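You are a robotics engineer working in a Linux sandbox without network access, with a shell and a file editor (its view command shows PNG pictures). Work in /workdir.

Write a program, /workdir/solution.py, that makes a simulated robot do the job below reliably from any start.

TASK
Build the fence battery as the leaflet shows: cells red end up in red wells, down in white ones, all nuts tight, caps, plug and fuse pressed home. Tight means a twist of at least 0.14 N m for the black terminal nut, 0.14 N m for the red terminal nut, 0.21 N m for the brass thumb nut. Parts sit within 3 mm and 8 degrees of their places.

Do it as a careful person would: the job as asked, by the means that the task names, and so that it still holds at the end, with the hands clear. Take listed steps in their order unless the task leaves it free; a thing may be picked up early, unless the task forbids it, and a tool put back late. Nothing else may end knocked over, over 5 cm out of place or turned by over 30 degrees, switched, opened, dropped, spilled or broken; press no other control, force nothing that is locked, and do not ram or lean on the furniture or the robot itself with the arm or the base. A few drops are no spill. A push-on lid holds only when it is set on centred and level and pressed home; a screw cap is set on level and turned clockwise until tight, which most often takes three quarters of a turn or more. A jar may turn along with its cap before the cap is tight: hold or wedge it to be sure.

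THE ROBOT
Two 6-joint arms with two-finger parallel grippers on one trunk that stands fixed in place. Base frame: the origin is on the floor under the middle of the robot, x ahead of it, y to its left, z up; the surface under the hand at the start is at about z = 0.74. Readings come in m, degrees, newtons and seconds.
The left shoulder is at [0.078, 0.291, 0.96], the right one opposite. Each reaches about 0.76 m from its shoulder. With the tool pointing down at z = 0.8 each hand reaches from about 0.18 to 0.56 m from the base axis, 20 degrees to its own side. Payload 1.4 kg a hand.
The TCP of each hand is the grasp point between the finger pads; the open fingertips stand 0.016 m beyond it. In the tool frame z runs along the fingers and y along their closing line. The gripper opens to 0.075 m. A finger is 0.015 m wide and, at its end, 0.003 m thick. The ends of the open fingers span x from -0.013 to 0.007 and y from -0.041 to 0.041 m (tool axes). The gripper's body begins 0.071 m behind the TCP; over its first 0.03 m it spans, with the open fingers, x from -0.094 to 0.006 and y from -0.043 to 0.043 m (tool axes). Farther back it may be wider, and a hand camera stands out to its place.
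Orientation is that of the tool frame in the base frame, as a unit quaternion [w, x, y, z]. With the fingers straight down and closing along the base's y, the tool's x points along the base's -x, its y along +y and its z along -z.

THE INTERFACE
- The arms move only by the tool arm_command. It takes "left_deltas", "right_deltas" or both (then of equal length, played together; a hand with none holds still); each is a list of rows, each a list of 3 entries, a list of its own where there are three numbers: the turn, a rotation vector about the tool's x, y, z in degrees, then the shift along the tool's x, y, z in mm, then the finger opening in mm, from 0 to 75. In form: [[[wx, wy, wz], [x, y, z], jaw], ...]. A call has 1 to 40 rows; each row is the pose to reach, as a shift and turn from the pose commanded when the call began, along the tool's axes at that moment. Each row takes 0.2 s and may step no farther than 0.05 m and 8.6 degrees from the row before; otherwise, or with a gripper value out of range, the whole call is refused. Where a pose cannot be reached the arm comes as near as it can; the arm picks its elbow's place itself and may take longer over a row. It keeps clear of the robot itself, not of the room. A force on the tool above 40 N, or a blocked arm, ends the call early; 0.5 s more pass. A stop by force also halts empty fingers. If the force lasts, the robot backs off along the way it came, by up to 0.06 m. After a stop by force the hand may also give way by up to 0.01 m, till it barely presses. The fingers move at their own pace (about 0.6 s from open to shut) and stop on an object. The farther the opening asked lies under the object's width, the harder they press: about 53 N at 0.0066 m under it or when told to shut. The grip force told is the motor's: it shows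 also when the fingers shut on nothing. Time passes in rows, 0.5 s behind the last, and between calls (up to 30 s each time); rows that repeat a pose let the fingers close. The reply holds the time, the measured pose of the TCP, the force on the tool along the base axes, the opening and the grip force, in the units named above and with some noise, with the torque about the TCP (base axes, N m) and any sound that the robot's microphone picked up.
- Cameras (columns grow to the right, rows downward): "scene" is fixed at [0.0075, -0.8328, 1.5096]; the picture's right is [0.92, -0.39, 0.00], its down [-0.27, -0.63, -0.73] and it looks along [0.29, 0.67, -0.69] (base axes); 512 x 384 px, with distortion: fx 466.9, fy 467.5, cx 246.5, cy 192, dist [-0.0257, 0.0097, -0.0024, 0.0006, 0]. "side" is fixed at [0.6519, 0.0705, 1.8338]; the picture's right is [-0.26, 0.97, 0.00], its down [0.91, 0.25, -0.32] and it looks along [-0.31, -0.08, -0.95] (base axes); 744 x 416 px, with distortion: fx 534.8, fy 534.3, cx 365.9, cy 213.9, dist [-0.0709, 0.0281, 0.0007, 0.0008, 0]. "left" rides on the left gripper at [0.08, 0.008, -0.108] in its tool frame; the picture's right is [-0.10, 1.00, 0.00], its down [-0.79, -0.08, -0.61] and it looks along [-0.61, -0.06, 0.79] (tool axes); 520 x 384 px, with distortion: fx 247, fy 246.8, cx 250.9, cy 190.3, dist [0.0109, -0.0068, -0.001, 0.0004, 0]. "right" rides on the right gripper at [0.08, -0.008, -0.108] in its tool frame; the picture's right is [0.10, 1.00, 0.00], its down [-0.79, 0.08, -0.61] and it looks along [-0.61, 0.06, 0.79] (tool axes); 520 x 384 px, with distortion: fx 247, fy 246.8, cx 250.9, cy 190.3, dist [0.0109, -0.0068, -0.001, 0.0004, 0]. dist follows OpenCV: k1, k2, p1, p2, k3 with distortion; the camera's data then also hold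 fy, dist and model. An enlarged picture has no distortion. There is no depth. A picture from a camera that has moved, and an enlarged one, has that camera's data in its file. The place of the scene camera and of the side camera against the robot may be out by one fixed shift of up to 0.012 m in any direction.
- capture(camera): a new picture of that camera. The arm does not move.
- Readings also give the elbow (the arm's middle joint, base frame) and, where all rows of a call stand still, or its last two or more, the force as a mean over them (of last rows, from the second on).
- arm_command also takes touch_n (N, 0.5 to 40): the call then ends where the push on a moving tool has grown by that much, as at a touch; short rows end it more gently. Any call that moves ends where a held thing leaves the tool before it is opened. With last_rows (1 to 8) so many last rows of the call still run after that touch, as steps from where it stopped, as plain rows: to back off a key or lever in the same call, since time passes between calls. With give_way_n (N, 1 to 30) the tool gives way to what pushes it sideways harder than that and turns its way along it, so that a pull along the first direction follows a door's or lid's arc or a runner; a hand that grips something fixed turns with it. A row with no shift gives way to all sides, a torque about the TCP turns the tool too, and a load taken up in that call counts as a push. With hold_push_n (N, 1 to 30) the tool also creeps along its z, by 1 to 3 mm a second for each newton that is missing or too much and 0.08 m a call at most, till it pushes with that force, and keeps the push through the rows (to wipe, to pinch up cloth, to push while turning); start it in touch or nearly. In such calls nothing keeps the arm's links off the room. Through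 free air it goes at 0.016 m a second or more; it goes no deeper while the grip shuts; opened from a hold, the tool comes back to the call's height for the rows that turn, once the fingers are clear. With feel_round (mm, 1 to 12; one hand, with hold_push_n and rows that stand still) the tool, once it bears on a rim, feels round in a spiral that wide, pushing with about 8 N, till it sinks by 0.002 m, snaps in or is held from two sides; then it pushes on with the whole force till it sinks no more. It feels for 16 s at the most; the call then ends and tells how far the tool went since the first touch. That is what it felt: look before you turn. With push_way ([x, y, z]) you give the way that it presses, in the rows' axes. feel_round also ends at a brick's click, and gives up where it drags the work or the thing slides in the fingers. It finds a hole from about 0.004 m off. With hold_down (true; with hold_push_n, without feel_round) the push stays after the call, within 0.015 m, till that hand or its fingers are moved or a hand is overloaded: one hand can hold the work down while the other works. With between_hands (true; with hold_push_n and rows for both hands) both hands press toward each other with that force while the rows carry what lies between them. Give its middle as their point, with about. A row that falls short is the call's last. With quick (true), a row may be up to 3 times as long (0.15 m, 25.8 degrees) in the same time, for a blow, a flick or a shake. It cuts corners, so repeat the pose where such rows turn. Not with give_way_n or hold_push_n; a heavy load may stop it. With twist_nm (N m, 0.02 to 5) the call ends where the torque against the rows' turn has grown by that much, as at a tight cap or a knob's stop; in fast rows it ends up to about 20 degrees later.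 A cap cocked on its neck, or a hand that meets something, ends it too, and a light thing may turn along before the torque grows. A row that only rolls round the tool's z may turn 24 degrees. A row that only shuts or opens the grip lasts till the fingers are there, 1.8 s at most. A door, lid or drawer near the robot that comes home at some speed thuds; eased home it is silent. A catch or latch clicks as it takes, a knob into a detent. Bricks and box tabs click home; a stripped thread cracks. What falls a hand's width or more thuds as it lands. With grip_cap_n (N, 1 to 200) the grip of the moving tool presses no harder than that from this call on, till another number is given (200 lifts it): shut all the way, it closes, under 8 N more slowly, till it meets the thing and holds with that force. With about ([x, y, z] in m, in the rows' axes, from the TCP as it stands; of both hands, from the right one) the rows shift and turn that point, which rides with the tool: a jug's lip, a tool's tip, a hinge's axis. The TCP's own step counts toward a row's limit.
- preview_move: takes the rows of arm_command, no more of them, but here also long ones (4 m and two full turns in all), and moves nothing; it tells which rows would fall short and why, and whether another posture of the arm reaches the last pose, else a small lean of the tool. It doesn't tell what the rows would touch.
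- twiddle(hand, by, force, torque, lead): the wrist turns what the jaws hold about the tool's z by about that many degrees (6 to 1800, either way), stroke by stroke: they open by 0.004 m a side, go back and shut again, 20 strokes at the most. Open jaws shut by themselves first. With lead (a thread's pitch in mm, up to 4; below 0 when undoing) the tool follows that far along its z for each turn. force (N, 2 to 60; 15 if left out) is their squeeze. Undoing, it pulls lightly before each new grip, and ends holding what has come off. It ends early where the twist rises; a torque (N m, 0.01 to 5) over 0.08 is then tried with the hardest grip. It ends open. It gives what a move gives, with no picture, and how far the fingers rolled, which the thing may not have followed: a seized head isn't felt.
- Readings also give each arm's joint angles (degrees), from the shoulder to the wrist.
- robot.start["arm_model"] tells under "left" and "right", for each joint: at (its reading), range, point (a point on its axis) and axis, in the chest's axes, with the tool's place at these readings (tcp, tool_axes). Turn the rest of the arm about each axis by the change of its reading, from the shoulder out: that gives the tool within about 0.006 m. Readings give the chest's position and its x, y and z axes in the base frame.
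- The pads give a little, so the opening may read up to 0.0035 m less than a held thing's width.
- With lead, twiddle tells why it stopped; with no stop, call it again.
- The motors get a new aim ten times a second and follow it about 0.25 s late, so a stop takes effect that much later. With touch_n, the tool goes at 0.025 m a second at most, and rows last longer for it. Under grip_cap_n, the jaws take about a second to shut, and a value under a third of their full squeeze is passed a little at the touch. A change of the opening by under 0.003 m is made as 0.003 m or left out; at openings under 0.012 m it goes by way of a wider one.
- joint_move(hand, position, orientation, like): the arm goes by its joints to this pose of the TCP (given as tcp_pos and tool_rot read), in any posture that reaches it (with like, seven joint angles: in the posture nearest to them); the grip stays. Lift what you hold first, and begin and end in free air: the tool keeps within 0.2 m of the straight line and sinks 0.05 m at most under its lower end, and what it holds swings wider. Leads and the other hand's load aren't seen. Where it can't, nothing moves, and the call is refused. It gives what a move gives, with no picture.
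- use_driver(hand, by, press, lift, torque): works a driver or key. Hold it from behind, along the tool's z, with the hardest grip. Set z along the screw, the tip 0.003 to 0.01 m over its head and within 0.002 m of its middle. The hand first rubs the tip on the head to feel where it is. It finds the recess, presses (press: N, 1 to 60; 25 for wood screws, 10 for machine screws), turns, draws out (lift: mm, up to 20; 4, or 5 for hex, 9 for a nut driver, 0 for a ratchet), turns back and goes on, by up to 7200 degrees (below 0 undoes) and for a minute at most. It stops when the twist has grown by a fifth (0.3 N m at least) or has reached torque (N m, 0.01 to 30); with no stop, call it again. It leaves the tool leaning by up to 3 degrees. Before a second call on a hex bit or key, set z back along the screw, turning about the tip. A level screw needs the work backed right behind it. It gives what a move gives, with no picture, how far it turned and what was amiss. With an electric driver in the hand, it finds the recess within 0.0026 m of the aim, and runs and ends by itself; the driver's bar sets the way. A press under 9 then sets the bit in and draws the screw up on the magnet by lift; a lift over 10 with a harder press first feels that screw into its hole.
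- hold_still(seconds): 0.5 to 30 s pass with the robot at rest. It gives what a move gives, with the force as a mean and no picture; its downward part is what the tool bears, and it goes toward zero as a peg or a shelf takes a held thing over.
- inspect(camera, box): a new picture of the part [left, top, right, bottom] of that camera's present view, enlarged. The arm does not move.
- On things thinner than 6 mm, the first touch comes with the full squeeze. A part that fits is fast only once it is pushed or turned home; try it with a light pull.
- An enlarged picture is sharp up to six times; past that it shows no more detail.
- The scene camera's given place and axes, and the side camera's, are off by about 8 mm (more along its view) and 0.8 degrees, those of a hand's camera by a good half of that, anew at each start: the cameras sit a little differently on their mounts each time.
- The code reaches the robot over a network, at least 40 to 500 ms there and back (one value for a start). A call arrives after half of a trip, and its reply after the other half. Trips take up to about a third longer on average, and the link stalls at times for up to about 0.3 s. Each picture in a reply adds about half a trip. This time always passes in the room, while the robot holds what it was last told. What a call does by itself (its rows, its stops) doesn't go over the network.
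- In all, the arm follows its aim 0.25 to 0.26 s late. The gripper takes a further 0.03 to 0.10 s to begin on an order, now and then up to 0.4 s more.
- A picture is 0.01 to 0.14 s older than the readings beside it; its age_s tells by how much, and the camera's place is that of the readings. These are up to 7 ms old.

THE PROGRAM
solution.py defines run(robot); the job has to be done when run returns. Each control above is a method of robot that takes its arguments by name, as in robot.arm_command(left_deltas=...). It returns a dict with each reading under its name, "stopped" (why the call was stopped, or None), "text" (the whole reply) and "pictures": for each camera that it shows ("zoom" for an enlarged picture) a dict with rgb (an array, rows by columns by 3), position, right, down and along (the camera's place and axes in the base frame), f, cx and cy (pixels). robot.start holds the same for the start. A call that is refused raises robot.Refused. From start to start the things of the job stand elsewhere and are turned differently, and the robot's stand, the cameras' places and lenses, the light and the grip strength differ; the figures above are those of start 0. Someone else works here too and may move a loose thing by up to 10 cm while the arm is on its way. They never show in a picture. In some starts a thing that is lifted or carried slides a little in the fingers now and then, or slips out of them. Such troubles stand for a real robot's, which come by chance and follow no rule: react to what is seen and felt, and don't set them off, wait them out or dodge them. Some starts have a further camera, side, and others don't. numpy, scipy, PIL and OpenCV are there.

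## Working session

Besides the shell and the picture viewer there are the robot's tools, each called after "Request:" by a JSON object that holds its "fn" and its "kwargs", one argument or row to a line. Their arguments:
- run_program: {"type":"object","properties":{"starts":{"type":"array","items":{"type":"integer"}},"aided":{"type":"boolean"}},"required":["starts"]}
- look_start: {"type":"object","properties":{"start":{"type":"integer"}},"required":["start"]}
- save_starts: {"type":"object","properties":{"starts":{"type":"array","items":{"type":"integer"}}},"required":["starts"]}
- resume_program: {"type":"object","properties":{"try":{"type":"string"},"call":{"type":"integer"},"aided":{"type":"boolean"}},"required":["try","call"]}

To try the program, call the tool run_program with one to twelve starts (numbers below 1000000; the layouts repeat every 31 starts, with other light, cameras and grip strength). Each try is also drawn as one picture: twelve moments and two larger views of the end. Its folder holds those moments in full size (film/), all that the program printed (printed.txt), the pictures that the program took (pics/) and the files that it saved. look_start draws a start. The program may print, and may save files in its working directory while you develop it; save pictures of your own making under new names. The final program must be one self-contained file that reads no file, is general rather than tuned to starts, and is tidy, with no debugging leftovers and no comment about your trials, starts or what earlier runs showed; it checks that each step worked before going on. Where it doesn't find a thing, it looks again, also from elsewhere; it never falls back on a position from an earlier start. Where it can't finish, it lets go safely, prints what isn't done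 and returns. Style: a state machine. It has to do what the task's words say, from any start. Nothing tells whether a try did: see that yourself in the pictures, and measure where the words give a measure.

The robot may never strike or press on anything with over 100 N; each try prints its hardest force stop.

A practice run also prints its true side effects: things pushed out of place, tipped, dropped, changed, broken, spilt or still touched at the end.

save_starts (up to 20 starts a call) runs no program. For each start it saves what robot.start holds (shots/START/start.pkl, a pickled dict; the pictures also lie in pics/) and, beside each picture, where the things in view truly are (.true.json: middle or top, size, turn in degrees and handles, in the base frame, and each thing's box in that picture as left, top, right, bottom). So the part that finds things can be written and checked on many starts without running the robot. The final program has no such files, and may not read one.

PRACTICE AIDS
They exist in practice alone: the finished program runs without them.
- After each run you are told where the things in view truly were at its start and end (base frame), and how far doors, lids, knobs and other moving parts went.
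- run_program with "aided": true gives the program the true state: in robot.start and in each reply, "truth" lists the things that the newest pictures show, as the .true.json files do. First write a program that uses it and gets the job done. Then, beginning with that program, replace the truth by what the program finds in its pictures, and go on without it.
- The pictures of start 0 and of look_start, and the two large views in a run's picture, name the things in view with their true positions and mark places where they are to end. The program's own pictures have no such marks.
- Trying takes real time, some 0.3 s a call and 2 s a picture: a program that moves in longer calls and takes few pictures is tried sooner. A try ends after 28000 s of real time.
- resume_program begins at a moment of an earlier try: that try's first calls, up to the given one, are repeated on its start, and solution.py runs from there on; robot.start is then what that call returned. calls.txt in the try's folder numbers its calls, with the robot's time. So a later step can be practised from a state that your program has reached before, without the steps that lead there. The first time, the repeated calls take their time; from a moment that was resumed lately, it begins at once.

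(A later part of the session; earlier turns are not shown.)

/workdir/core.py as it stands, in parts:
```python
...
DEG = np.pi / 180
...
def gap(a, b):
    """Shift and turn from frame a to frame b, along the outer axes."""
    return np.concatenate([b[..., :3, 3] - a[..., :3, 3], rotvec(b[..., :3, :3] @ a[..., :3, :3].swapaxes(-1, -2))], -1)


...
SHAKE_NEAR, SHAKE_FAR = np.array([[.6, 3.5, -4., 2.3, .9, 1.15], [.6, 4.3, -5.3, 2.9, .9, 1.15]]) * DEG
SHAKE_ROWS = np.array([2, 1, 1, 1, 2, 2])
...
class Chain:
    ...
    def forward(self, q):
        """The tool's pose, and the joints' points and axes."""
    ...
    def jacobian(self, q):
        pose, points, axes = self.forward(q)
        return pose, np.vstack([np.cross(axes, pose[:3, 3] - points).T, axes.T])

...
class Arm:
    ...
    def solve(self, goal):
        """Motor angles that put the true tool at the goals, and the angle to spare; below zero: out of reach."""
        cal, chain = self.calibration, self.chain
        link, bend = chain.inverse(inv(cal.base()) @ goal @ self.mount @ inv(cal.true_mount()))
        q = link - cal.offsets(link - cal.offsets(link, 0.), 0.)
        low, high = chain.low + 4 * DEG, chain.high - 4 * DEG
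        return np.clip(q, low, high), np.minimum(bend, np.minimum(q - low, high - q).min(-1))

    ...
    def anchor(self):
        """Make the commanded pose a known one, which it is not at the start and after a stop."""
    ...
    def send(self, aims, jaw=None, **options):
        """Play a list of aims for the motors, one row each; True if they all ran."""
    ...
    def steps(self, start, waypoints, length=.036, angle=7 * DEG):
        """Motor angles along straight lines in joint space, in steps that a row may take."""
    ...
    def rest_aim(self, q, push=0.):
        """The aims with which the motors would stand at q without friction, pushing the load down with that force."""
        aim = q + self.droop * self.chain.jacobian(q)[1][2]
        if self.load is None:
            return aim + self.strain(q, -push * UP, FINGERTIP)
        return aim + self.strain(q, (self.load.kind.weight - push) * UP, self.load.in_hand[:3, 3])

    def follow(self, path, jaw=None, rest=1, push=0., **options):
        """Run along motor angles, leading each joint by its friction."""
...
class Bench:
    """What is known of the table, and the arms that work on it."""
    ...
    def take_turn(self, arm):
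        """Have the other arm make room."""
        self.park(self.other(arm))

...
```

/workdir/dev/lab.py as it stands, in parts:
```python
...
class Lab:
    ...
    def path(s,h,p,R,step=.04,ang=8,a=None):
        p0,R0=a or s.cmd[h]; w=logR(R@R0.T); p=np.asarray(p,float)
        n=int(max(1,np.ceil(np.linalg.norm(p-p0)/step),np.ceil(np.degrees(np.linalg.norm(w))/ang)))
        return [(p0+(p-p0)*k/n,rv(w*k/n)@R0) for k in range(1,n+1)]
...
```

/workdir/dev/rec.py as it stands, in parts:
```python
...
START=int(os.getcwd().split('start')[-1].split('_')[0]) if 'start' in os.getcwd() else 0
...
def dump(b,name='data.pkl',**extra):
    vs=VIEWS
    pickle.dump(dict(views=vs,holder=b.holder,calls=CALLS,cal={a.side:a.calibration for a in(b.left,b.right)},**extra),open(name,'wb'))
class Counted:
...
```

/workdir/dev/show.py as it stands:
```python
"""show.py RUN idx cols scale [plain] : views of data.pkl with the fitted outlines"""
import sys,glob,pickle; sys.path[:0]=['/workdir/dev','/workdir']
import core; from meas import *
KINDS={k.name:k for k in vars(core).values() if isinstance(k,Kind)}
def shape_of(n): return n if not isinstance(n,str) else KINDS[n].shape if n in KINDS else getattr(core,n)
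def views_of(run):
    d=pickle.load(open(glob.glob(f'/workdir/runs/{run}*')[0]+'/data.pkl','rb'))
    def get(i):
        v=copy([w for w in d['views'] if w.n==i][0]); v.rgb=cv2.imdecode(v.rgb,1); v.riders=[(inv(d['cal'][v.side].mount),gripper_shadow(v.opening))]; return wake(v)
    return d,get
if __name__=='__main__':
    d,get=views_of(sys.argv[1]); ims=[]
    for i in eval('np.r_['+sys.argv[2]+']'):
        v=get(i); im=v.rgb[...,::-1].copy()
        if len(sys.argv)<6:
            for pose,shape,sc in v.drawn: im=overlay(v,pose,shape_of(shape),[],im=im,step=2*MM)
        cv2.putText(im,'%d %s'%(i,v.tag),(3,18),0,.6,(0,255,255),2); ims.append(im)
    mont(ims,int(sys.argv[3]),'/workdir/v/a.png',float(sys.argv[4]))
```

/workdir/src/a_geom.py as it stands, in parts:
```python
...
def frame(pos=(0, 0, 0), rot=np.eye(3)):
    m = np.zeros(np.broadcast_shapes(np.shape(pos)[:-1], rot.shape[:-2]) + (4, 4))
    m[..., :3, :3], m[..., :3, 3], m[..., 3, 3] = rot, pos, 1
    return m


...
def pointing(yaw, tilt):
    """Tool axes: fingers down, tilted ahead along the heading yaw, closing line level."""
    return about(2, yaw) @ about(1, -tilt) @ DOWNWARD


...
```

```bash
cd /workdir && cat > dev/t_res.py <<'E'
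from show import *
np.set_printoptions(precision=2,suppress=True,linewidth=200)
for run in sys.argv[1:]:
    d,get=views_of(run)
    for side in('left','right'):
        ch=d['cal'][side].chain; C=[c for c in d['calls'] if c['side']==side and c['ok'] and c['n']>=11 and np.abs((c['aim']-c['goal'])[[0,3,4,5]]).max()<1e-5]
        if len(C)<5: continue
        e=np.array([c['q']-c['goal'] for c in C])/DEG; x=np.array([gap(ch.forward(c['goal'])[0],ch.forward(c['q'])[0])[:3] for c in C])*1000
        lev=np.array([abs(ch.jacobian(c['q'])[1][2,1]) for c in C]); n=norm(x,axis=1)
        print(run,side,len(C),'med',np.median(e,0),'mad',1.48*np.median(np.abs(e-np.median(e,0)),0),'mm near %.1f far %.1f (%d) p90 %.1f'%(np.median(n[lev<.42]),np.median(n[lev>.42]) if (lev>.42).any() else 0,(lev>.42).sum(),np.percentile(n,90)))
E
python3 dev/t_res.py $(ls runs | grep "^03[26]_") 026_start3 2>/dev/null
```

```text
032_start0 left 38 med [ 0.19  0.03 -0.29 -0.04  0.04  0.33] mad [0.4  0.35 1.07 0.67 0.3  0.56] mm near 5.5 far 4.0 (4) p90 16.4
032_start0 right 145 med [-0.04  0.08  0.01 -0.04  0.12  0.  ] mad [0.1  0.14 0.17 0.12 0.11 0.11] mm near 1.2 far 6.5 (1) p90 2.1
032_start15 right 25 med [-0.03  0.11 -0.08 -0.12 -0.01  0.01] mad [0.07 0.31 0.2  0.24 0.11 0.11] mm near 1.2 far 1.4 (10) p90 2.7
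032_start21 left 28 med [ 0.06  0.05 -0.07 -0.06 -0.02  0.01] mad [0.05 0.29 0.22 0.18 0.08 0.07] mm near 2.7 far 2.3 (19) p90 4.7
032_start3 left 72 med [-0.01 -0.05  0.04 -0.07 -0.01  0.02] mad [0.08 0.23 0.28 0.21 0.07 0.09] mm near 1.5 far 1.9 (34) p90 3.3
032_start5 left 27 med [ 0.05 -0.04  0.01 -0.1   0.02  0.04] mad [0.06 0.21 0.36 0.18 0.06 0.12] mm near 1.5 far 2.2 (23) p90 4.4
032_start5 right 19 med [-0.02 -0.13 -0.04 -0.13  0.    0.04] mad [0.08 0.18 0.16 0.16 0.11 0.07] mm near 1.5 far 3.1 (6) p90 4.3
032_start7 right 59 med [-0.01 -0.02 -0.04 -0.06 -0.03 -0.  ] mad [0.07 0.24 0.28 0.23 0.1  0.14] mm near 1.4 far 4.0 (17) p90 5.2
036_start0 left 6 med [ 0.02 -0.11 -0.03 -0.01 -0.01  0.02] mad [0.04 0.06 0.04 0.02 0.04 0.03] mm near 0.9 far 0.5 (3) p90 1.5
036_start0 right 33 med [-0.04 -0.   -0.03  0.02 -0.09  0.03] mad [0.09 0.19 0.12 0.12 0.1  0.1 ] mm near 1.1 far 1.4 (3) p90 4.2
036_start3 left 35 med [ 0.01 -0.05  0.04 -0.17  0.05 -0.01] mad [0.13 0.33 0.44 0.3  0.09 0.14] mm near nan far 2.4 (35) p90 6.9
036_start3 right 28 med [-0.02 -0.13 -0.02 -0.13  0.    0.03] mad [0.1  0.74 0.66 0.36 0.09 0.12] mm near 1.7 far 6.4 (22) p90 13.1
036_start5 left 6 med [-0.36 -0.05 -0.52  0.19  0.05 -0.17] mad [0.09 0.21 0.12 0.18 0.25 0.05] mm near 4.9 far 0.0 (0) p90 5.5
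036_start5 right 33 med [-0.02 -0.03  0.01 -0.09 -0.02 -0.01] mad [0.07 0.25 0.22 0.2  0.11 0.11] mm near 1.5 far 1.7 (6) p90 2.6
036_start9 left 14 med [-0.02 -0.05 -0.04  0.05 -0.03  0.01] mad [0.05 0.16 0.23 0.16 0.09 0.11] mm near 1.3 far 2.2 (7) p90 2.6
036_start9 right 20 med [ 0.04  0.01 -0.03  0.02  0.    0.05] mad [0.15 0.2  0.38 0.3  0.1  0.18] mm near 1.3 far 3.6 (11) p90 6.2
026_start3 left 51 med [-0.01 -0.07 -0.25  0.35  0.18  0.04] mad [0.1  0.32 0.49 0.46 0.27 0.09] mm near 3.4 far 3.8 (46) p90 7.8
026_start3 right 14 med [-0.01 -0.11 -0.05  0.05 -0.02  0.08] mad [0.1  0.37 0.35 0.4  0.07 0.08] mm near nan far 3.8 (14) p90 9.2
```

```bash
cd /workdir && grep -A1 "^== survey" runs/036_start5/log.txt | grep anchor; grep "anchor left" runs/036_start5/log.txt; cat > solution.py <<'E'
import sys; sys.path[:0]=['/workdir/dev']
from rec import *
def tremble(self,aims,size,N,floor,period=SHAKE_ROWS):
    far=np.clip((abs(self.chain.jacobian(self.q)[1][2,1])-.3)/.25,0,1)
    rows=np.arange(-len(aims),N)[:,None]//period
    sizes=np.minimum(1,1-(1-floor)*(rows+1)*period/N)*(-1.)**rows*size
    aims=np.array(aims+aims[-1:]*(N+2))+np.vstack([sizes,np.zeros((2,6))])*(SHAKE_NEAR+far*(SHAKE_FAR-SHAKE_NEAR))
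    return self.send(self.steps(self.aim,aims,.1,16*DEG),None,quick=True)
def run(robot):
    b=Bench(Counted(robot)); arm=b.right; rng=np.random.default_rng(START); out=[]
    b.take_turn(arm)
    V=[(1,8,.3,SHAKE_ROWS),(1,16,.3,SHAKE_ROWS),(1,16,.1,SHAKE_ROWS),(1,28,.2,SHAKE_ROWS),(.75,16,.3,SHAKE_ROWS),(.6,20,.3,np.full(6,2))]
    for r,tilt in((.34,5),(.47,10),(.52,20),(.57,28)):
        q0=arm.solve(frame([.06+r*.96,-.3+r*.25,.9],pointing(15*DEG,tilt*DEG)))[0]; arm.follow(arm.steps(arm.goal,[q0])); arm.anchor()
        for rep in range(4):
            for k,(size,N,floor,per) in enumerate(V):
                q=q0+rng.normal(0,1,6)*DEG*[.5,1,1,1,1,1]; arm.goal=q
                ok=tremble(arm,[arm.rest_aim(q)]*2,size*np.r_[1/size,1,1,1,1/size,1/size],N,floor,per)
                out.append((r,k,ok,q,arm.q-q,gap(arm.chain.forward(q)[0],arm.chain.forward(arm.q)[0])))
    pickle.dump(out,open('tr.pkl','wb'))
E
```

```text
  anchor left adrift False [-0.4  0.5 -0.1  0.2  0.2  0.1] dt 1.1
  anchor left adrift False [ 0.   0.1  0.   0.  -0.   0. ] dt 4.5
  anchor left adrift False [-0.4  0.5 -0.1  0.2  0.2  0.1] dt 1.1
  anchor left adrift False [-0.6 -0.4 -0.  -0.   0.1  0. ] dt 1.1
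```

```bash
cd /workdir && sed -i 's/arm=b.right; rng/arm=b.left if START==5 else b.right; rng/; s/frame(\[.06+r\*.96,-.3+r\*.25,.9\],pointing(15\*DEG,tilt\*DEG))/frame([.06+r*.96,arm.sign*(.3-r*.25),.91],pointing(-arm.sign*15*DEG,tilt*DEG))/' solution.py && grep -c "arm.sign" solution.py
```

```text
1
```

Request:
{"fn": "run_program", "kwargs": {
  "starts": [3,9,5]
}}

```text
start 3: the program ran to its end; ended at 508 s after 107 calls; force stops 0; side effects: none; picture: runs/037_start3/film.png
truly, at the start (base frame, m): cell holder middle [0.499, -0.034, 0.806], turned -91.0 degrees; lithium cell middle [0.646, 0.172, 0.784], turned -91.0 degrees; lithium cell middle [0.581, 0.173, 0.784], turned 89.0 degrees; lithium cell middle [0.647, 0.234, 0.784], turned -91.0 degrees; lithium cell middle [0.582, 0.235, 0.784], turned 89.0 degrees; lithium cell middle [0.649, 0.295, 0.784], turned -91.0 degrees; lithium cell middle [0.584, 0.297, 0.784], turned 89.0 degrees; lithium cell middle [0.65, 0.357, 0.784], turned -91.0 degrees; lithium cell middle [0.585, 0.359, 0.784], turned 89.0 degrees; copper link plate middle [0.543, -0.27, 0.757], turned -90.0 degrees; copper link plate middle [0.543, -0.39, 0.757], turned -90.0 degrees; clear terminal guard middle [0.638, -0.33, 0.769], turned -90.0 degrees; black terminal nut middle [0.469, 0.37, 0.759], turned -123.0 degrees; red terminal nut middle [0.499, 0.299, 0.759], turned -91.0 degrees; brass thumb nut middle [0.463, -0.234, 0.756], turned -90.0 degrees; white stud cap middle [0.464, -0.393, 0.758], turned 75.0 degrees
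truly, at the end (base frame, m): cell holder middle [0.499, -0.034, 0.806], turned -91.0 degrees; lithium cell middle [0.646, 0.172, 0.784], turned -91.0 degrees; lithium cell middle [0.581, 0.173, 0.784], turned 89.0 degrees; lithium cell middle [0.647, 0.234, 0.784], turned -91.0 degrees; lithium cell middle [0.582, 0.235, 0.784], turned 89.0 degrees; lithium cell middle [0.649, 0.295, 0.784], turned -91.0 degrees; lithium cell middle [0.584, 0.297, 0.784], turned 89.0 degrees; lithium cell middle [0.65, 0.357, 0.784], turned -91.0 degrees; lithium cell middle [0.585, 0.359, 0.784], turned 89.0 degrees; copper link plate middle [0.543, -0.27, 0.757], turned -90.0 degrees; copper link plate middle [0.543, -0.39, 0.757], turned -90.0 degrees; clear terminal guard middle [0.638, -0.33, 0.769], turned -90.0 degrees; black terminal nut middle [0.469, 0.37, 0.759], turned -123.0 degrees; red terminal nut middle [0.499, 0.299, 0.759], turned -91.0 degrees; brass thumb nut middle [0.463, -0.234, 0.756], turned -90.0 degrees; white stud cap middle [0.464, -0.393, 0.758], turned 75.0 degrees

start 9: the program ran to its end; ended at 498 s after 107 calls; force stops 0; side effects: none; picture: runs/037_start9/film.png
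truly, at the start (base frame, m): cell holder middle [0.421, -0.069, 0.806], turned -89.0 degrees; lithium cell middle [0.493, 0.124, 0.784], turned -90.0 degrees; lithium cell middle [0.428, 0.124, 0.784], turned 90.0 degrees; lithium cell middle [0.493, 0.186, 0.784], turned -90.0 degrees; lithium cell middle [0.428, 0.186, 0.784], turned 90.0 degrees; lithium cell middle [0.493, 0.248, 0.784], turned -90.0 degrees; lithium cell middle [0.428, 0.248, 0.784], turned 90.0 degrees; lithium cell middle [0.493, 0.31, 0.784], turned -90.0 degrees; lithium cell middle [0.428, 0.31, 0.784], turned 90.0 degrees; copper link plate middle [0.382, -0.31, 0.757], turned -88.0 degrees; copper link plate middle [0.387, -0.43, 0.757], turned -88.0 degrees; clear terminal guard middle [0.479, -0.366, 0.769], turned -88.0 degrees; black terminal nut middle [0.274, 0.331, 0.759], turned -143.0 degrees; red terminal nut middle [0.343, 0.248, 0.759], turned -90.0 degrees; brass thumb nut middle [0.273, -0.283, 0.756], turned -33.0 degrees; white stud cap middle [0.282, -0.522, 0.749], turned -178.0 degrees
truly, at the end (base frame, m): cell holder middle [0.421, -0.069, 0.806], turned -89.0 degrees; lithium cell middle [0.493, 0.124, 0.784], turned -90.0 degrees; lithium cell middle [0.428, 0.124, 0.784], turned 90.0 degrees; lithium cell middle [0.493, 0.186, 0.784], turned -90.0 degrees; lithium cell middle [0.428, 0.186, 0.784], turned 90.0 degrees; lithium cell middle [0.493, 0.248, 0.784], turned -90.0 degrees; lithium cell middle [0.428, 0.248, 0.784], turned 90.0 degrees; lithium cell middle [0.493, 0.31, 0.784], turned -90.0 degrees; lithium cell middle [0.428, 0.31, 0.784], turned 90.0 degrees; copper link plate middle [0.382, -0.31, 0.757], turned -88.0 degrees; copper link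 plate middle [0.387, -0.43, 0.757], turned -88.0 degrees; clear terminal guard middle [0.479, -0.366, 0.769], turned -88.0 degrees; black terminal nut middle [0.274, 0.331, 0.759], turned -143.0 degrees; red terminal nut middle [0.343, 0.248, 0.759], turned -90.0 degrees; brass thumb nut middle [0.273, -0.283, 0.756], turned -33.0 degrees; white stud cap middle [0.282, -0.522, 0.749], turned -178.0 degrees

start 5: the program ran to its end; ended at 509 s after 107 calls; force stops 0; side effects: none; picture: runs/037_start5/film.png
truly, at the start (base frame, m): cell holder middle [0.32, -0.181, 0.806], turned -81.0 degrees; lithium cell middle [0.493, 0.024, 0.784], turned -90.0 degrees; lithium cell middle [0.428, 0.024, 0.784], turned 90.0 degrees; lithium cell middle [0.493, 0.086, 0.784], turned -90.0 degrees; lithium cell middle [0.428, 0.086, 0.784], turned 90.0 degrees; lithium cell middle [0.493, 0.148, 0.784], turned -90.0 degrees; lithium cell middle [0.428, 0.148, 0.784], turned 90.0 degrees; lithium cell middle [0.493, 0.21, 0.784], turned -90.0 degrees; lithium cell middle [0.428, 0.21, 0.784], turned 90.0 degrees; copper link plate middle [0.393, -0.42, 0.757], turned -90.0 degrees; copper link plate middle [0.393, -0.54, 0.757], turned -90.0 degrees; clear terminal guard middle [0.488, -0.48, 0.769], turned -90.0 degrees; black terminal nut middle [0.343, 0.21, 0.759], turned -90.0 degrees; red terminal nut middle [0.343, 0.148, 0.759], turned -90.0 degrees; brass thumb nut middle [0.284, -0.39, 0.756], turned 13.0 degrees; white stud cap middle [0.275, -0.568, 0.758], turned -116.0 degrees
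truly, at the end (base frame, m): cell holder middle [0.32, -0.181, 0.806], turned -81.0 degrees; lithium cell middle [0.493, 0.024, 0.784], turned -90.0 degrees; lithium cell middle [0.428, 0.024, 0.784], turned 90.0 degrees; lithium cell middle [0.493, 0.086, 0.784], turned -90.0 degrees; lithium cell middle [0.428, 0.086, 0.784], turned 90.0 degrees; lithium cell middle [0.493, 0.148, 0.784], turned -90.0 degrees; lithium cell middle [0.428, 0.148, 0.784], turned 90.0 degrees; lithium cell middle [0.493, 0.21, 0.784], turned -90.0 degrees; lithium cell middle [0.428, 0.21, 0.784], turned 90.0 degrees; copper link plate middle [0.393, -0.42, 0.757], turned -90.0 degrees; copper link plate middle [0.393, -0.54, 0.757], turned -90.0 degrees; clear terminal guard middle [0.488, -0.48, 0.769], turned -90.0 degrees; black terminal nut middle [0.343, 0.21, 0.759], turned -90.0 degrees; red terminal nut middle [0.343, 0.148, 0.759], turned -90.0 degrees; brass thumb nut middle [0.284, -0.39, 0.756], turned 13.0 degrees; white stud cap middle [0.275, -0.568, 0.758], turned -116.0 degrees
```

```bash
cd /workdir && ls && wc -l src/*.py && cat solution.py && ls runs | tail -8
```

```text
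__pycache__
bak
build.py
core.py
dev
pics
runs
sheet.py
sheet2.py
shots
showtruth.py
solution.py
src
start0
v
   288 src/a_geom.py
   142 src/b_models.py
   192 src/c_vision.py
   355 src/d_arm.py
   105 src/e_find.py
   294 src/g_bench.py
   180 src/h_plan.py
   282 src/i_work.py
   186 src/j_job.py
  2024 total
import sys; sys.path[:0]=['/workdir/dev']
from rec import *
def tremble(self,aims,size,N,floor,period=SHAKE_ROWS):
    far=np.clip((abs(self.chain.jacobian(self.q)[1][2,1])-.3)/.25,0,1)
    rows=np.arange(-len(aims),N)[:,None]//period
    sizes=np.minimum(1,1-(1-floor)*(rows+1)*period/N)*(-1.)**rows*size
    aims=np.array(aims+aims[-1:]*(N+2))+np.vstack([sizes,np.zeros((2,6))])*(SHAKE_NEAR+far*(SHAKE_FAR-SHAKE_NEAR))
    return self.send(self.steps(self.aim,aims,.1,16*DEG),None,quick=True)
def run(robot):
    b=Bench(Counted(robot)); arm=b.left if START==5 else b.right; rng=np.random.default_rng(START); out=[]
    b.take_turn(arm)
    V=[(1,8,.3,SHAKE_ROWS),(1,16,.3,SHAKE_ROWS),(1,16,.1,SHAKE_ROWS),(1,28,.2,SHAKE_ROWS),(.75,16,.3,SHAKE_ROWS),(.6,20,.3,np.full(6,2))]
    for r,tilt in((.34,5),(.47,10),(.52,20),(.57,28)):
        q0=arm.solve(frame([.06+r*.96,arm.sign*(.3-r*.25),.91],pointing(-arm.sign*15*DEG,tilt*DEG)))[0]; arm.follow(arm.steps(arm.goal,[q0])); arm.anchor()
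        for rep in range(4):
            for k,(size,N,floor,per) in enumerate(V):
                q=q0+rng.normal(0,1,6)*DEG*[.5,1,1,1,1,1]; arm.goal=q
                ok=tremble(arm,[arm.rest_aim(q)]*2,size*np.r_[1/size,1,1,1,1/size,1/size],N,floor,per)
                out.append((r,k,ok,q,arm.q-q,gap(arm.chain.forward(q)[0],arm.chain.forward(arm.q)[0])))
    pickle.dump(out,open('tr.pkl','wb'))
035_start3
036_start0
036_start3
036_start5
036_start9
037_start3
037_start5
037_start9
```

```bash
cd /workdir && cat src/d_arm.py
```

```text
# ---------------------------------------------------------------- one arm

JOINTS = [0, 1, 3, 4, 5, 6]
DEAD_BAND = np.array([.15, 1.15, .9, .7, .8, .68]) * DEG
SHAKE_NEAR, SHAKE_FAR = np.array([[.6, 3.5, -4., 2.3, .9, 1.15], [.6, 4.3, -5.3, 2.9, .9, 1.15]]) * DEG
SHAKE_ROWS = np.array([2, 1, 1, 1, 2, 2])
STIFFNESS = np.array([80., 80, 80, 10, 10, 10])
WRIST = np.array([0, 0, 0, 1, 1, 1])
FINGERTIP = np.array([0, 0, .016])
CAMERA_SIZE = np.array([520, 384])


class Chain:
    """The kinematics of an arm as its motors tell them."""

    SQUARE = np.array([0, 0, 90, 90, 90, 0]) * DEG
    LEAST_BEND = 16 * DEG
    HAND = np.array([[-44, 0, -82, 74], [68, 0, -129, 31], [-5, 33, -4, 21], [-5, -33, -4, 21], [-53, 0, -159, 81]]) * MM
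    BODY = np.array([[0, 0, -77, 158, 424, 20, 0], [38, 300, -19, 0, 0, 76, 75]]) * MM

    def __init__(self, start, side):
        model, chest = start['arm_model'][side], np.array(start['chest position'])
        self.zero = np.array(model['at'])[JOINTS] * DEG
        self.low, self.high = (np.array(model['range'])[JOINTS] * DEG).T
        self.points, self.axes = np.array(model['point'])[JOINTS] + chest, unit(np.array(model['axis'])[JOINTS])
        self.tool = frame(model['tcp'] + chest, Rotation.from_matrix(np.transpose(model['tool_axes'])).as_matrix())
        tool, points, axes = self.forward(self.SQUARE)
        wrist = np.r_[points[5, :2], points[4, 2]]
        self.wrist_in_tool, self.wrist_length = apply(inv(tool), wrist), norm(wrist - points[3])
        self.shoulder, self.upper, self.fore = points[1] - points[0], norm(points[2] - points[1]), points[3] - points[2]
        self.signs = np.sign(axes[np.arange(6), [2, 1, 1, 1, 0, 2]])

    def forward(self, q):
        """The tool's pose, and the joints' points and axes."""
        turns = turn(self.axes * (q - self.zero)[..., None])
        rot, pos, points, axes = np.eye(3), np.zeros(q.shape[:-1] + (3,)), [], []
        for i in range(6):
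            points.append(rot @ self.points[i] + pos)
            rot = rot @ turns[..., i, :, :]
            axes.append(rot @ self.axes[i])
            pos = points[i] - rot @ self.points[i]
        return frame(pos, rot) @ self.tool, np.stack(points, -2), np.stack(axes, -2)

    def jacobian(self, q):
        pose, points, axes = self.forward(q)
        return pose, np.vstack([np.cross(axes, pose[:3, 3] - points).T, axes.T])

    def clearance(self, q):
        """How far the hand (balls) keeps from the robot's shelf and shoulders (rounded boxes)."""
        balls = apply(self.forward(q)[0], self.HAND[:, :3]) - self.points[0] * UP
        balls[..., 1] = np.abs(balls[..., 1])
        beyond = np.abs(balls[..., None, :] - self.BODY[:, :3]) - self.BODY[:, 3:6]
        return (norm(beyond.clip(0), axis=-1) - self.BODY[:, 6] - self.HAND[:, 3:]).min((-1, -2))

    def inverse(self, goal):
        """Joint angles for tool poses, and how much more the elbow is bent than it has to be."""
        wrist = goal[..., :3, 3] + goal[..., :3, :3] @ self.wrist_in_tool - self.points[0]
        heading = np.arctan2(wrist[..., 1], wrist[..., 0])
        rot = about(2, -heading) @ goal[..., :3, :3] @ DOWNWARD
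        pitch, side = np.arctan2(-rot[..., 0, 2], rot[..., 2, 2]), -np.arcsin(np.clip(rot[..., 1, 2], -1, 1))
        roll = np.arctan2(rot[..., 1, 0], rot[..., 1, 1])
        ahead = norm(wrist[..., :2], axis=-1) - self.wrist_length * np.sin(pitch) - self.shoulder[0]
        above = wrist[..., 2] + self.wrist_length * np.cos(pitch) - self.shoulder[2]
        fore = norm(self.fore)
        cosine = (ahead ** 2 + above ** 2 - self.upper ** 2 - fore ** 2) / (2 * self.upper * fore)
        bend = np.arccos(np.clip(cosine, -1, np.cos(self.LEAST_BEND)))
        lean = np.arctan2(ahead, above) - np.arctan2(fore * np.sin(bend), self.upper + fore * np.cos(bend))
        elbow = bend - np.arctan2(self.fore[0], self.fore[2])
        angles = np.stack([heading, lean, elbow, -pitch - lean - elbow, side, roll], -1)
        return self.SQUARE + self.signs * angles, np.arccos(np.clip(cosine, -1, 1)) - self.LEAST_BEND


class Calibration:
    """Where the hand's camera truly is at given motor angles, learnt from views of a known thing.

    The unknowns: the arm's base, the camera's mount, and for each joint an offset, its play and a ripple."""

    SPREAD = np.r_[30 * MM, 30 * MM, 10 * MM, .8 * DEG, .8 * DEG, 4 * DEG, [1.2 * MM] * 3, [.3 * DEG] * 3,
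                   np.array([1, 1, 1, 3, 3, 3]) * DEG, [.04 * DEG] * 6, [.15 * DEG] * 12]
    USUAL = np.r_[np.zeros(18), np.array([.17, .06, .01, .02, .095, .07]) * DEG, np.zeros(12)]
    NOISE = np.r_[[.4 * MM] * 3, [.07 * DEG] * 3]

    def __init__(self, chain, mount):
        self.chain, self.mount = chain, mount
        self.x, self.seen = self.USUAL.copy(), []

    def offsets(self, q, way):
        fixed, play, sine, cosine = self.x[12:].reshape(4, 6)
        return fixed - play * way + sine * np.sin(2 * q) + cosine * np.cos(2 * q)

    def base(self):
        foot = frame(self.chain.points[0])
        return foot @ screw(self.x[:6]) @ inv(foot)

    def true_mount(self):
        return self.mount @ screw(self.x[6:12])

    def camera(self, q, way):
        return self.base() @ self.chain.forward(q + self.offsets(q, way))[0] @ self.true_mount()

    def _slopes(self, q, way):
        base = self.base()
        tool, points, axes = self.chain.forward(q + self.offsets(q, way))
        pose, points, axes = base @ tool @ self.true_mount(), apply(base, points), axes @ base[:3, :3].T
        joints = np.vstack([np.cross(axes, pose[:3, 3] - points).T, axes.T])
        foot = np.eye(6)
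        foot[:3, 3:] = -skew(pose[:3, 3] - points[0])
        terms = [joints * factor for factor in (1, -way, np.sin(2 * q), np.cos(2 * q))]
        return pose, np.hstack([foot, np.kron(np.eye(2), pose[:3, :3]), *terms])

    def learn(self, q, way, pose, covariance):
        self.seen = self.seen[:14] + self.seen[14:][-45:]
        self.seen.append((q, way, pose, inv(covariance + np.diag(self.NOISE ** 2))))
        for _ in range(3 if len(self.seen) < 6 else 1):
            normal, pull = np.diag(self.SPREAD ** -2.), (self.USUAL - self.x) / self.SPREAD ** 2
            for q, way, pose, weight in self.seen:
                guess, slopes = self._slopes(q, way)
                miss = gap(guess, pose)
                trust = 1 / (1 + miss @ weight @ miss / 40) if len(self.seen) > 5 else 1
                normal += trust * slopes.T @ weight @ slopes
                pull += trust * slopes.T @ weight @ miss
            self.x = self.x + np.linalg.solve(normal, pull)


class Arm:
    """Moves one arm in true coordinates and takes pictures with its camera."""

    PAD_GIVE = 1.2

    def __init__(self, robot, side):
        self.robot, self.side, self.sign = robot, side, 1 if side == 'left' else -1
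        self.chain = Chain(robot.start, side)
        self.way, self.jaw, self.load, self.shunned = np.zeros(6), 75., None, []
        self.droop, self.droop_weight = np.array([0, .6, 1.4, 0, 0, 0]) * DEG, np.array([np.inf, .5, .2, np.inf, np.inf, np.inf])
        self._note(robot.start)
        self.aim, self.goal, self.adrift = self.q.copy(), self.q.copy(), True
        first = View(robot.start['pictures'][side])
        self.lens = first.f, first.centre
        self.given_mount = inv(self.chain.forward(self.q)[0]) @ first.read
        self.calibration = Calibration(self.chain, self.given_mount)

    # -- readings and kinematics

    def _note(self, reply):
        self.reply = reply
        q = np.array(reply[self.side + '_joint angles'])[JOINTS] * DEG
        pose, jac = self.chain.jacobian(q)
        miss = reply[self.side + '_tcp_pos'] - pose[:3, 3]
        self.q = q + jac[:3].T @ np.linalg.solve(jac[:3] @ jac[:3].T + .02 * np.eye(3), miss)
        self.opening = reply[self.side + '_opening'] / MM
        self.force = np.array(reply.get(self.side + '_mean force', reply[self.side + '_force']))

    @property
    def mount(self):
        return self.calibration.mount

    def tool_at(self, q, way=0.):
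        return self.calibration.camera(q, way) @ inv(self.mount)

    def tool(self):
        return self.tool_at(self.q, self.way)

    def solve(self, goal):
        """Motor angles that put the true tool at the goals, and the angle to spare; below zero: out of reach."""
        cal, chain = self.calibration, self.chain
        link, bend = chain.inverse(inv(cal.base()) @ goal @ self.mount @ inv(cal.true_mount()))
        q = link - cal.offsets(link - cal.offsets(link, 0.), 0.)
        low, high = chain.low + 4 * DEG, chain.high - 4 * DEG
        return np.clip(q, low, high), np.minimum(bend, np.minimum(q - low, high - q).min(-1))

    def spare(self, goal):
        """The angle to spare at these goals, where nearness to the body counts as well."""
        q, spare = self.solve(goal)
        return np.minimum(spare, (self.chain.clearance(q) - 8 * MM) * 15)

    def bearing(self, point):
        way = point - apply(self.calibration.base(), self.chain.points[0])
        return np.arctan2(way[..., 1], way[..., 0])

    # -- motion

    def anchor(self):
        """Make the commanded pose a known one, which it is not at the start and after a stop."""
        pose = self.chain.forward(self.aim)[0]
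        turned = np.roll(Rotation.from_matrix(pose[:3, :3]).as_quat(), 1)
        with suppress(self.robot.Refused):
            self._note(self.robot.joint_move(hand=self.side, position=pose[:3, 3].tolist(), orientation=turned.tolist(),
                                             like=np.insert(self.aim / DEG, 2, 0).tolist()))
            self.adrift = bool(self.reply['stopped'])

    def send(self, aims, jaw=None, **options):
        """Play a list of aims for the motors, one row each; True if they all ran."""
        self.jaw = self.jaw if jaw is None else float(np.clip(jaw, 0, 75))
        if self.adrift:
            self.anchor()
        for i in range(0, len(aims), 40):
            chunk = np.array(aims[i:i + 40])
            steps = inv(self.chain.forward(self.aim)[0]) @ self.chain.forward(chunk)[0]
            rows = [[(rotvec(s[:3, :3]) / DEG).tolist(), (s[:3, 3] / MM).tolist(), self.jaw] for s in steps]
            self._note(self.robot.arm_command(**{self.side + '_deltas': rows}, **options))
            for change in np.diff(np.vstack([self.aim, chunk]), axis=0):
                self.way = np.clip(self.way + change / (DEAD_BAND + .1 * DEG), -1, 1)
            self.aim = chunk[-1]
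            if self.reply['stopped'] or any('out of reach' in name for name in self.reply):
                self.aim, self.goal, self.adrift = self.rest_aim(self.q), self.q.copy(), True
                return False
        return True

    def steps(self, start, waypoints, length=.036, angle=7 * DEG):
        """Motor angles along straight lines in joint space, in steps that a row may take."""
        path = []
        for q in waypoints:
            poses = self.chain.forward(np.linspace(start, q, 9))[0]
            way = 8 * gap(poses[:-1], poses[1:])
            n = int(np.ceil(max(norm(way[:, :3], axis=1).max() / length, norm(way[:, 3:], axis=1).max() / angle,
                                np.abs(q - start).max() / (1.3 * angle), .1)))
            path += [start + (q - start) * k / n for k in range(1, n + 1)]
            start = q
        return path

    def line(self, start, goal, step=.01):
        """Motor angles along the straight way between two true poses."""
        way = gap(start, goal)
        n = int(np.ceil(max(norm(way[:3]) / step, norm(way[3:]) / (5 * DEG), .1)))
        return list(self.solve(moved(start, np.outer(np.arange(1, n + 1) / n, way)))[0])

    def strain(self, q, force, point):
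        """How far the aims must lie beyond q for this point of the tool to push with this force."""
        tool, jac = self.chain.jacobian(np.asarray(q))
        return jac.T @ np.r_[force, np.cross(tool[:3, :3] @ point, force)] / STIFFNESS

    def rest_aim(self, q, push=0.):
        """The aims with which the motors would stand at q without friction, pushing the load down with that force."""
        aim = q + self.droop * self.chain.jacobian(q)[1][2]
        if self.load is None:
            return aim + self.strain(q, -push * UP, FINGERTIP)
        return aim + self.strain(q, (self.load.kind.weight - push) * UP, self.load.in_hand[:3, 3])

    def follow(self, path, jaw=None, rest=1, push=0., **options):
        """Run along motor angles, leading each joint by its friction."""
        aims, last, lead = [], self.goal, np.clip((self.aim - self.rest_aim(self.goal, push)) / DEAD_BAND, -1, 1)
        for q in path:
            lead = np.clip(lead + (q - last) / (.25 * DEG), -1, 1)
            aims.append(self.rest_aim(q, push) + .8 * lead * DEAD_BAND)
            last = q
        self.goal, pace = last, 2 if options.get('quick') else 1
        return self.send(self.steps(self.aim, aims, pace * .048, pace * 8.3 * DEG) + aims[-1:] * rest, jaw, **options)

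    def tremble(self, aims, size=1., jaw=None, **options):
        """Play aims with a tremble that takes the friction out of the joints and dies away at the end."""
        far = np.clip((abs(self.chain.jacobian(self.q)[1][2, 1]) - .3) / .25, 0, 1)
        rows = np.arange(-len(aims), 8)[:, None] // SHAKE_ROWS
        sizes = np.minimum(1, 1 - .7 * (rows + 1) * SHAKE_ROWS / 8) * (-1.) ** rows * size
        aims = np.array(aims + aims[-1:] * 10) + np.vstack([sizes, np.zeros((2, 6))]) * (SHAKE_NEAR + far * (SHAKE_FAR - SHAKE_NEAR))
        done = self.send(self.steps(self.aim, aims, .1, 16 * DEG), jaw, quick=True, **options)
        self.way = self.way * (size == 0)
        return done

    def shake(self, path, jaw=None, push=0.):
        """Run along motor angles, trembling; the downward push may be one number for each step.

        Friction counts in the force that stops the arm, so after a stop it goes on with less of a tremble."""
        aims, first = [self.rest_aim(q, f) for q, f in zip(path, push * np.ones(len(path)))], 0
        for size in 1, .7, .4:
            self.goal = path[-1]
            if self.tremble(aims[first:], size, jaw):
                return
            first = norm(np.array(path) - self.q, axis=1).argmin()
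        raise Trouble(f'the {self.side} arm is blocked')

    def settle(self, goal, within=1.2 * MM, tries=3, point=(0, 0, 0)):
        """Bring the tool in free air to a nearby pose, exactly; returns by how much the point misses its place."""
        q = self.solve(goal)[0]
        lever = self.chain.jacobian(q)[1][2]
        for _ in range(tries):
            self.shake(self.steps(self.goal, [q], .008, 2 * DEG))
            self.droop_weight = .9 * self.droop_weight + lever ** 2
            self.droop = self.droop + np.clip(q - self.q, -.7 * DEG, .7 * DEG) * lever / self.droop_weight
            miss = norm((apply(self.tool(), point) - apply(goal, point)) * [1, 1, .6])
            if miss < within:
                break
        return miss

    def landing(self, target):
        """The turns of the shoulder and the wrist that bring the foot of the load to a pose, and the foot's slopes."""
        tool, jac = self.tool(), self.chain.jacobian(self.q)[1]
        foot = tool @ self.load.in_hand
        slopes = np.vstack([jac[:3] - skew(foot[:3, 3] - tool[:3, 3]) @ jac[3:], jac[5]])
        turns = np.zeros(6)
        turns[[1, 3, 4, 5]] = np.linalg.solve(slopes[:, [1, 3, 4, 5]], gap(foot, target)[[0, 1, 2, 5]] * [1, 1, 1, self.load.kind.sides > 0])
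        return turns, slopes

    def trim(self, target, within=.8 * MM, tries=2):
        """Set the wrist so that the shoulder alone will bring the foot of the load down on the target."""
        for attempt in range(tries + 1):
            turns, slopes = self.landing(target)
            miss = slopes @ (turns * WRIST)
            miss = norm((miss - slopes[:, 1] * miss[2] / slopes[2, 1]) * [1, 1, 1, .04])
            if miss < within + attempt * .3 * MM or attempt == tries:
                return miss
            self.tremble([self.aim + turns * WRIST * (.7 if attempt else 1)] * 2, WRIST)

    def land(self, target, beyond=7 * MM):
        """Lower the load by the shoulder alone, on an arc that friction cannot bend."""
        turns, slopes = self.landing(target)
        shoulder = np.eye(6)[1]
        first = shoulder * (self.rest_aim(self.q) + DEAD_BAND - self.aim)
        rest = shoulder * (turns[1] - beyond / slopes[2, 1])
        self.send([self.aim + first + rest * k for k in (0, .25, .5, .75, 1, 1)])
        self.goal = self.q.copy()

    def set_jaw(self, jaw, rows=3, **options):
        self.send([self.aim] * rows, jaw, **options)

    # -- pictures

    def pixels(self, camera, points):
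        p = apply(inv(camera), points)
        return self.lens[1] + self.lens[0] * p[..., :2] / np.maximum(p[..., 2:], .02)

    def look(self, points=None, zoom=6.):
        """A picture, enlarged round the given true points if there are any."""
        low, high = np.zeros(2), CAMERA_SIZE
        if points is not None:
            uv = np.clip(self.pixels(self.calibration.camera(self.q, self.way), points), 0, CAMERA_SIZE)
            half = CAMERA_SIZE / 2 * np.clip((np.ptp(uv, axis=0) / CAMERA_SIZE).max(), 1 / zoom, 1)
            middle = np.clip((uv.min(0) + uv.max(0)) / 2, half, CAMERA_SIZE - half)
            low, high = middle - half, middle + half
        view = View(self.robot.inspect(camera=self.side, box=[round(v) for v in (*low, *high)])['pictures']['zoom'])
        view.q, view.way = self.chain.inverse(view.read @ inv(self.given_mount))[0], self.way.copy()
        view.pose = self.calibration.camera(view.q, view.way)
        view.tool = view.pose @ inv(self.mount)
        view.riders = [(inv(self.mount), gripper_shadow(self.opening))]
        if self.load:
            view.riders.append((inv(self.mount) @ self.load.in_hand, self.load.kind.shape))
        return view

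    def gripping(self, width):
        return abs(self.opening - (width - self.PAD_GIVE)) < 2.2

    def find_fingers(self):
        """Measure where the camera sits on the gripper; True if the fingers showed clearly."""
        mount = self.given_mount
        for jaw, zoom, spread in ((60, 1.5, 6 * MM), (16, 4, 1.5 * MM), (60, 4, .7 * MM)):
            self.set_jaw(jaw, 4)
            shape = Shape(*fingers(self.opening))
            view = self.look(apply(self.tool(), shape.corners[shape.corners[:, 2] > -.02] * 1.2), zoom)
            view.pose, view.riders = mount, []
            guess = search([view], np.eye(4), shape, [], [3 * spread] * 3 + [0], spread / 4)[0]
            fit = Fit([view], guess, shape, [], [spread] * 3 + [.004] * 3, MM + spread / 2, MM)
            mount = inv(fit.pose) @ mount
        self.calibration.mount = mount
        return fit.score > .6
```

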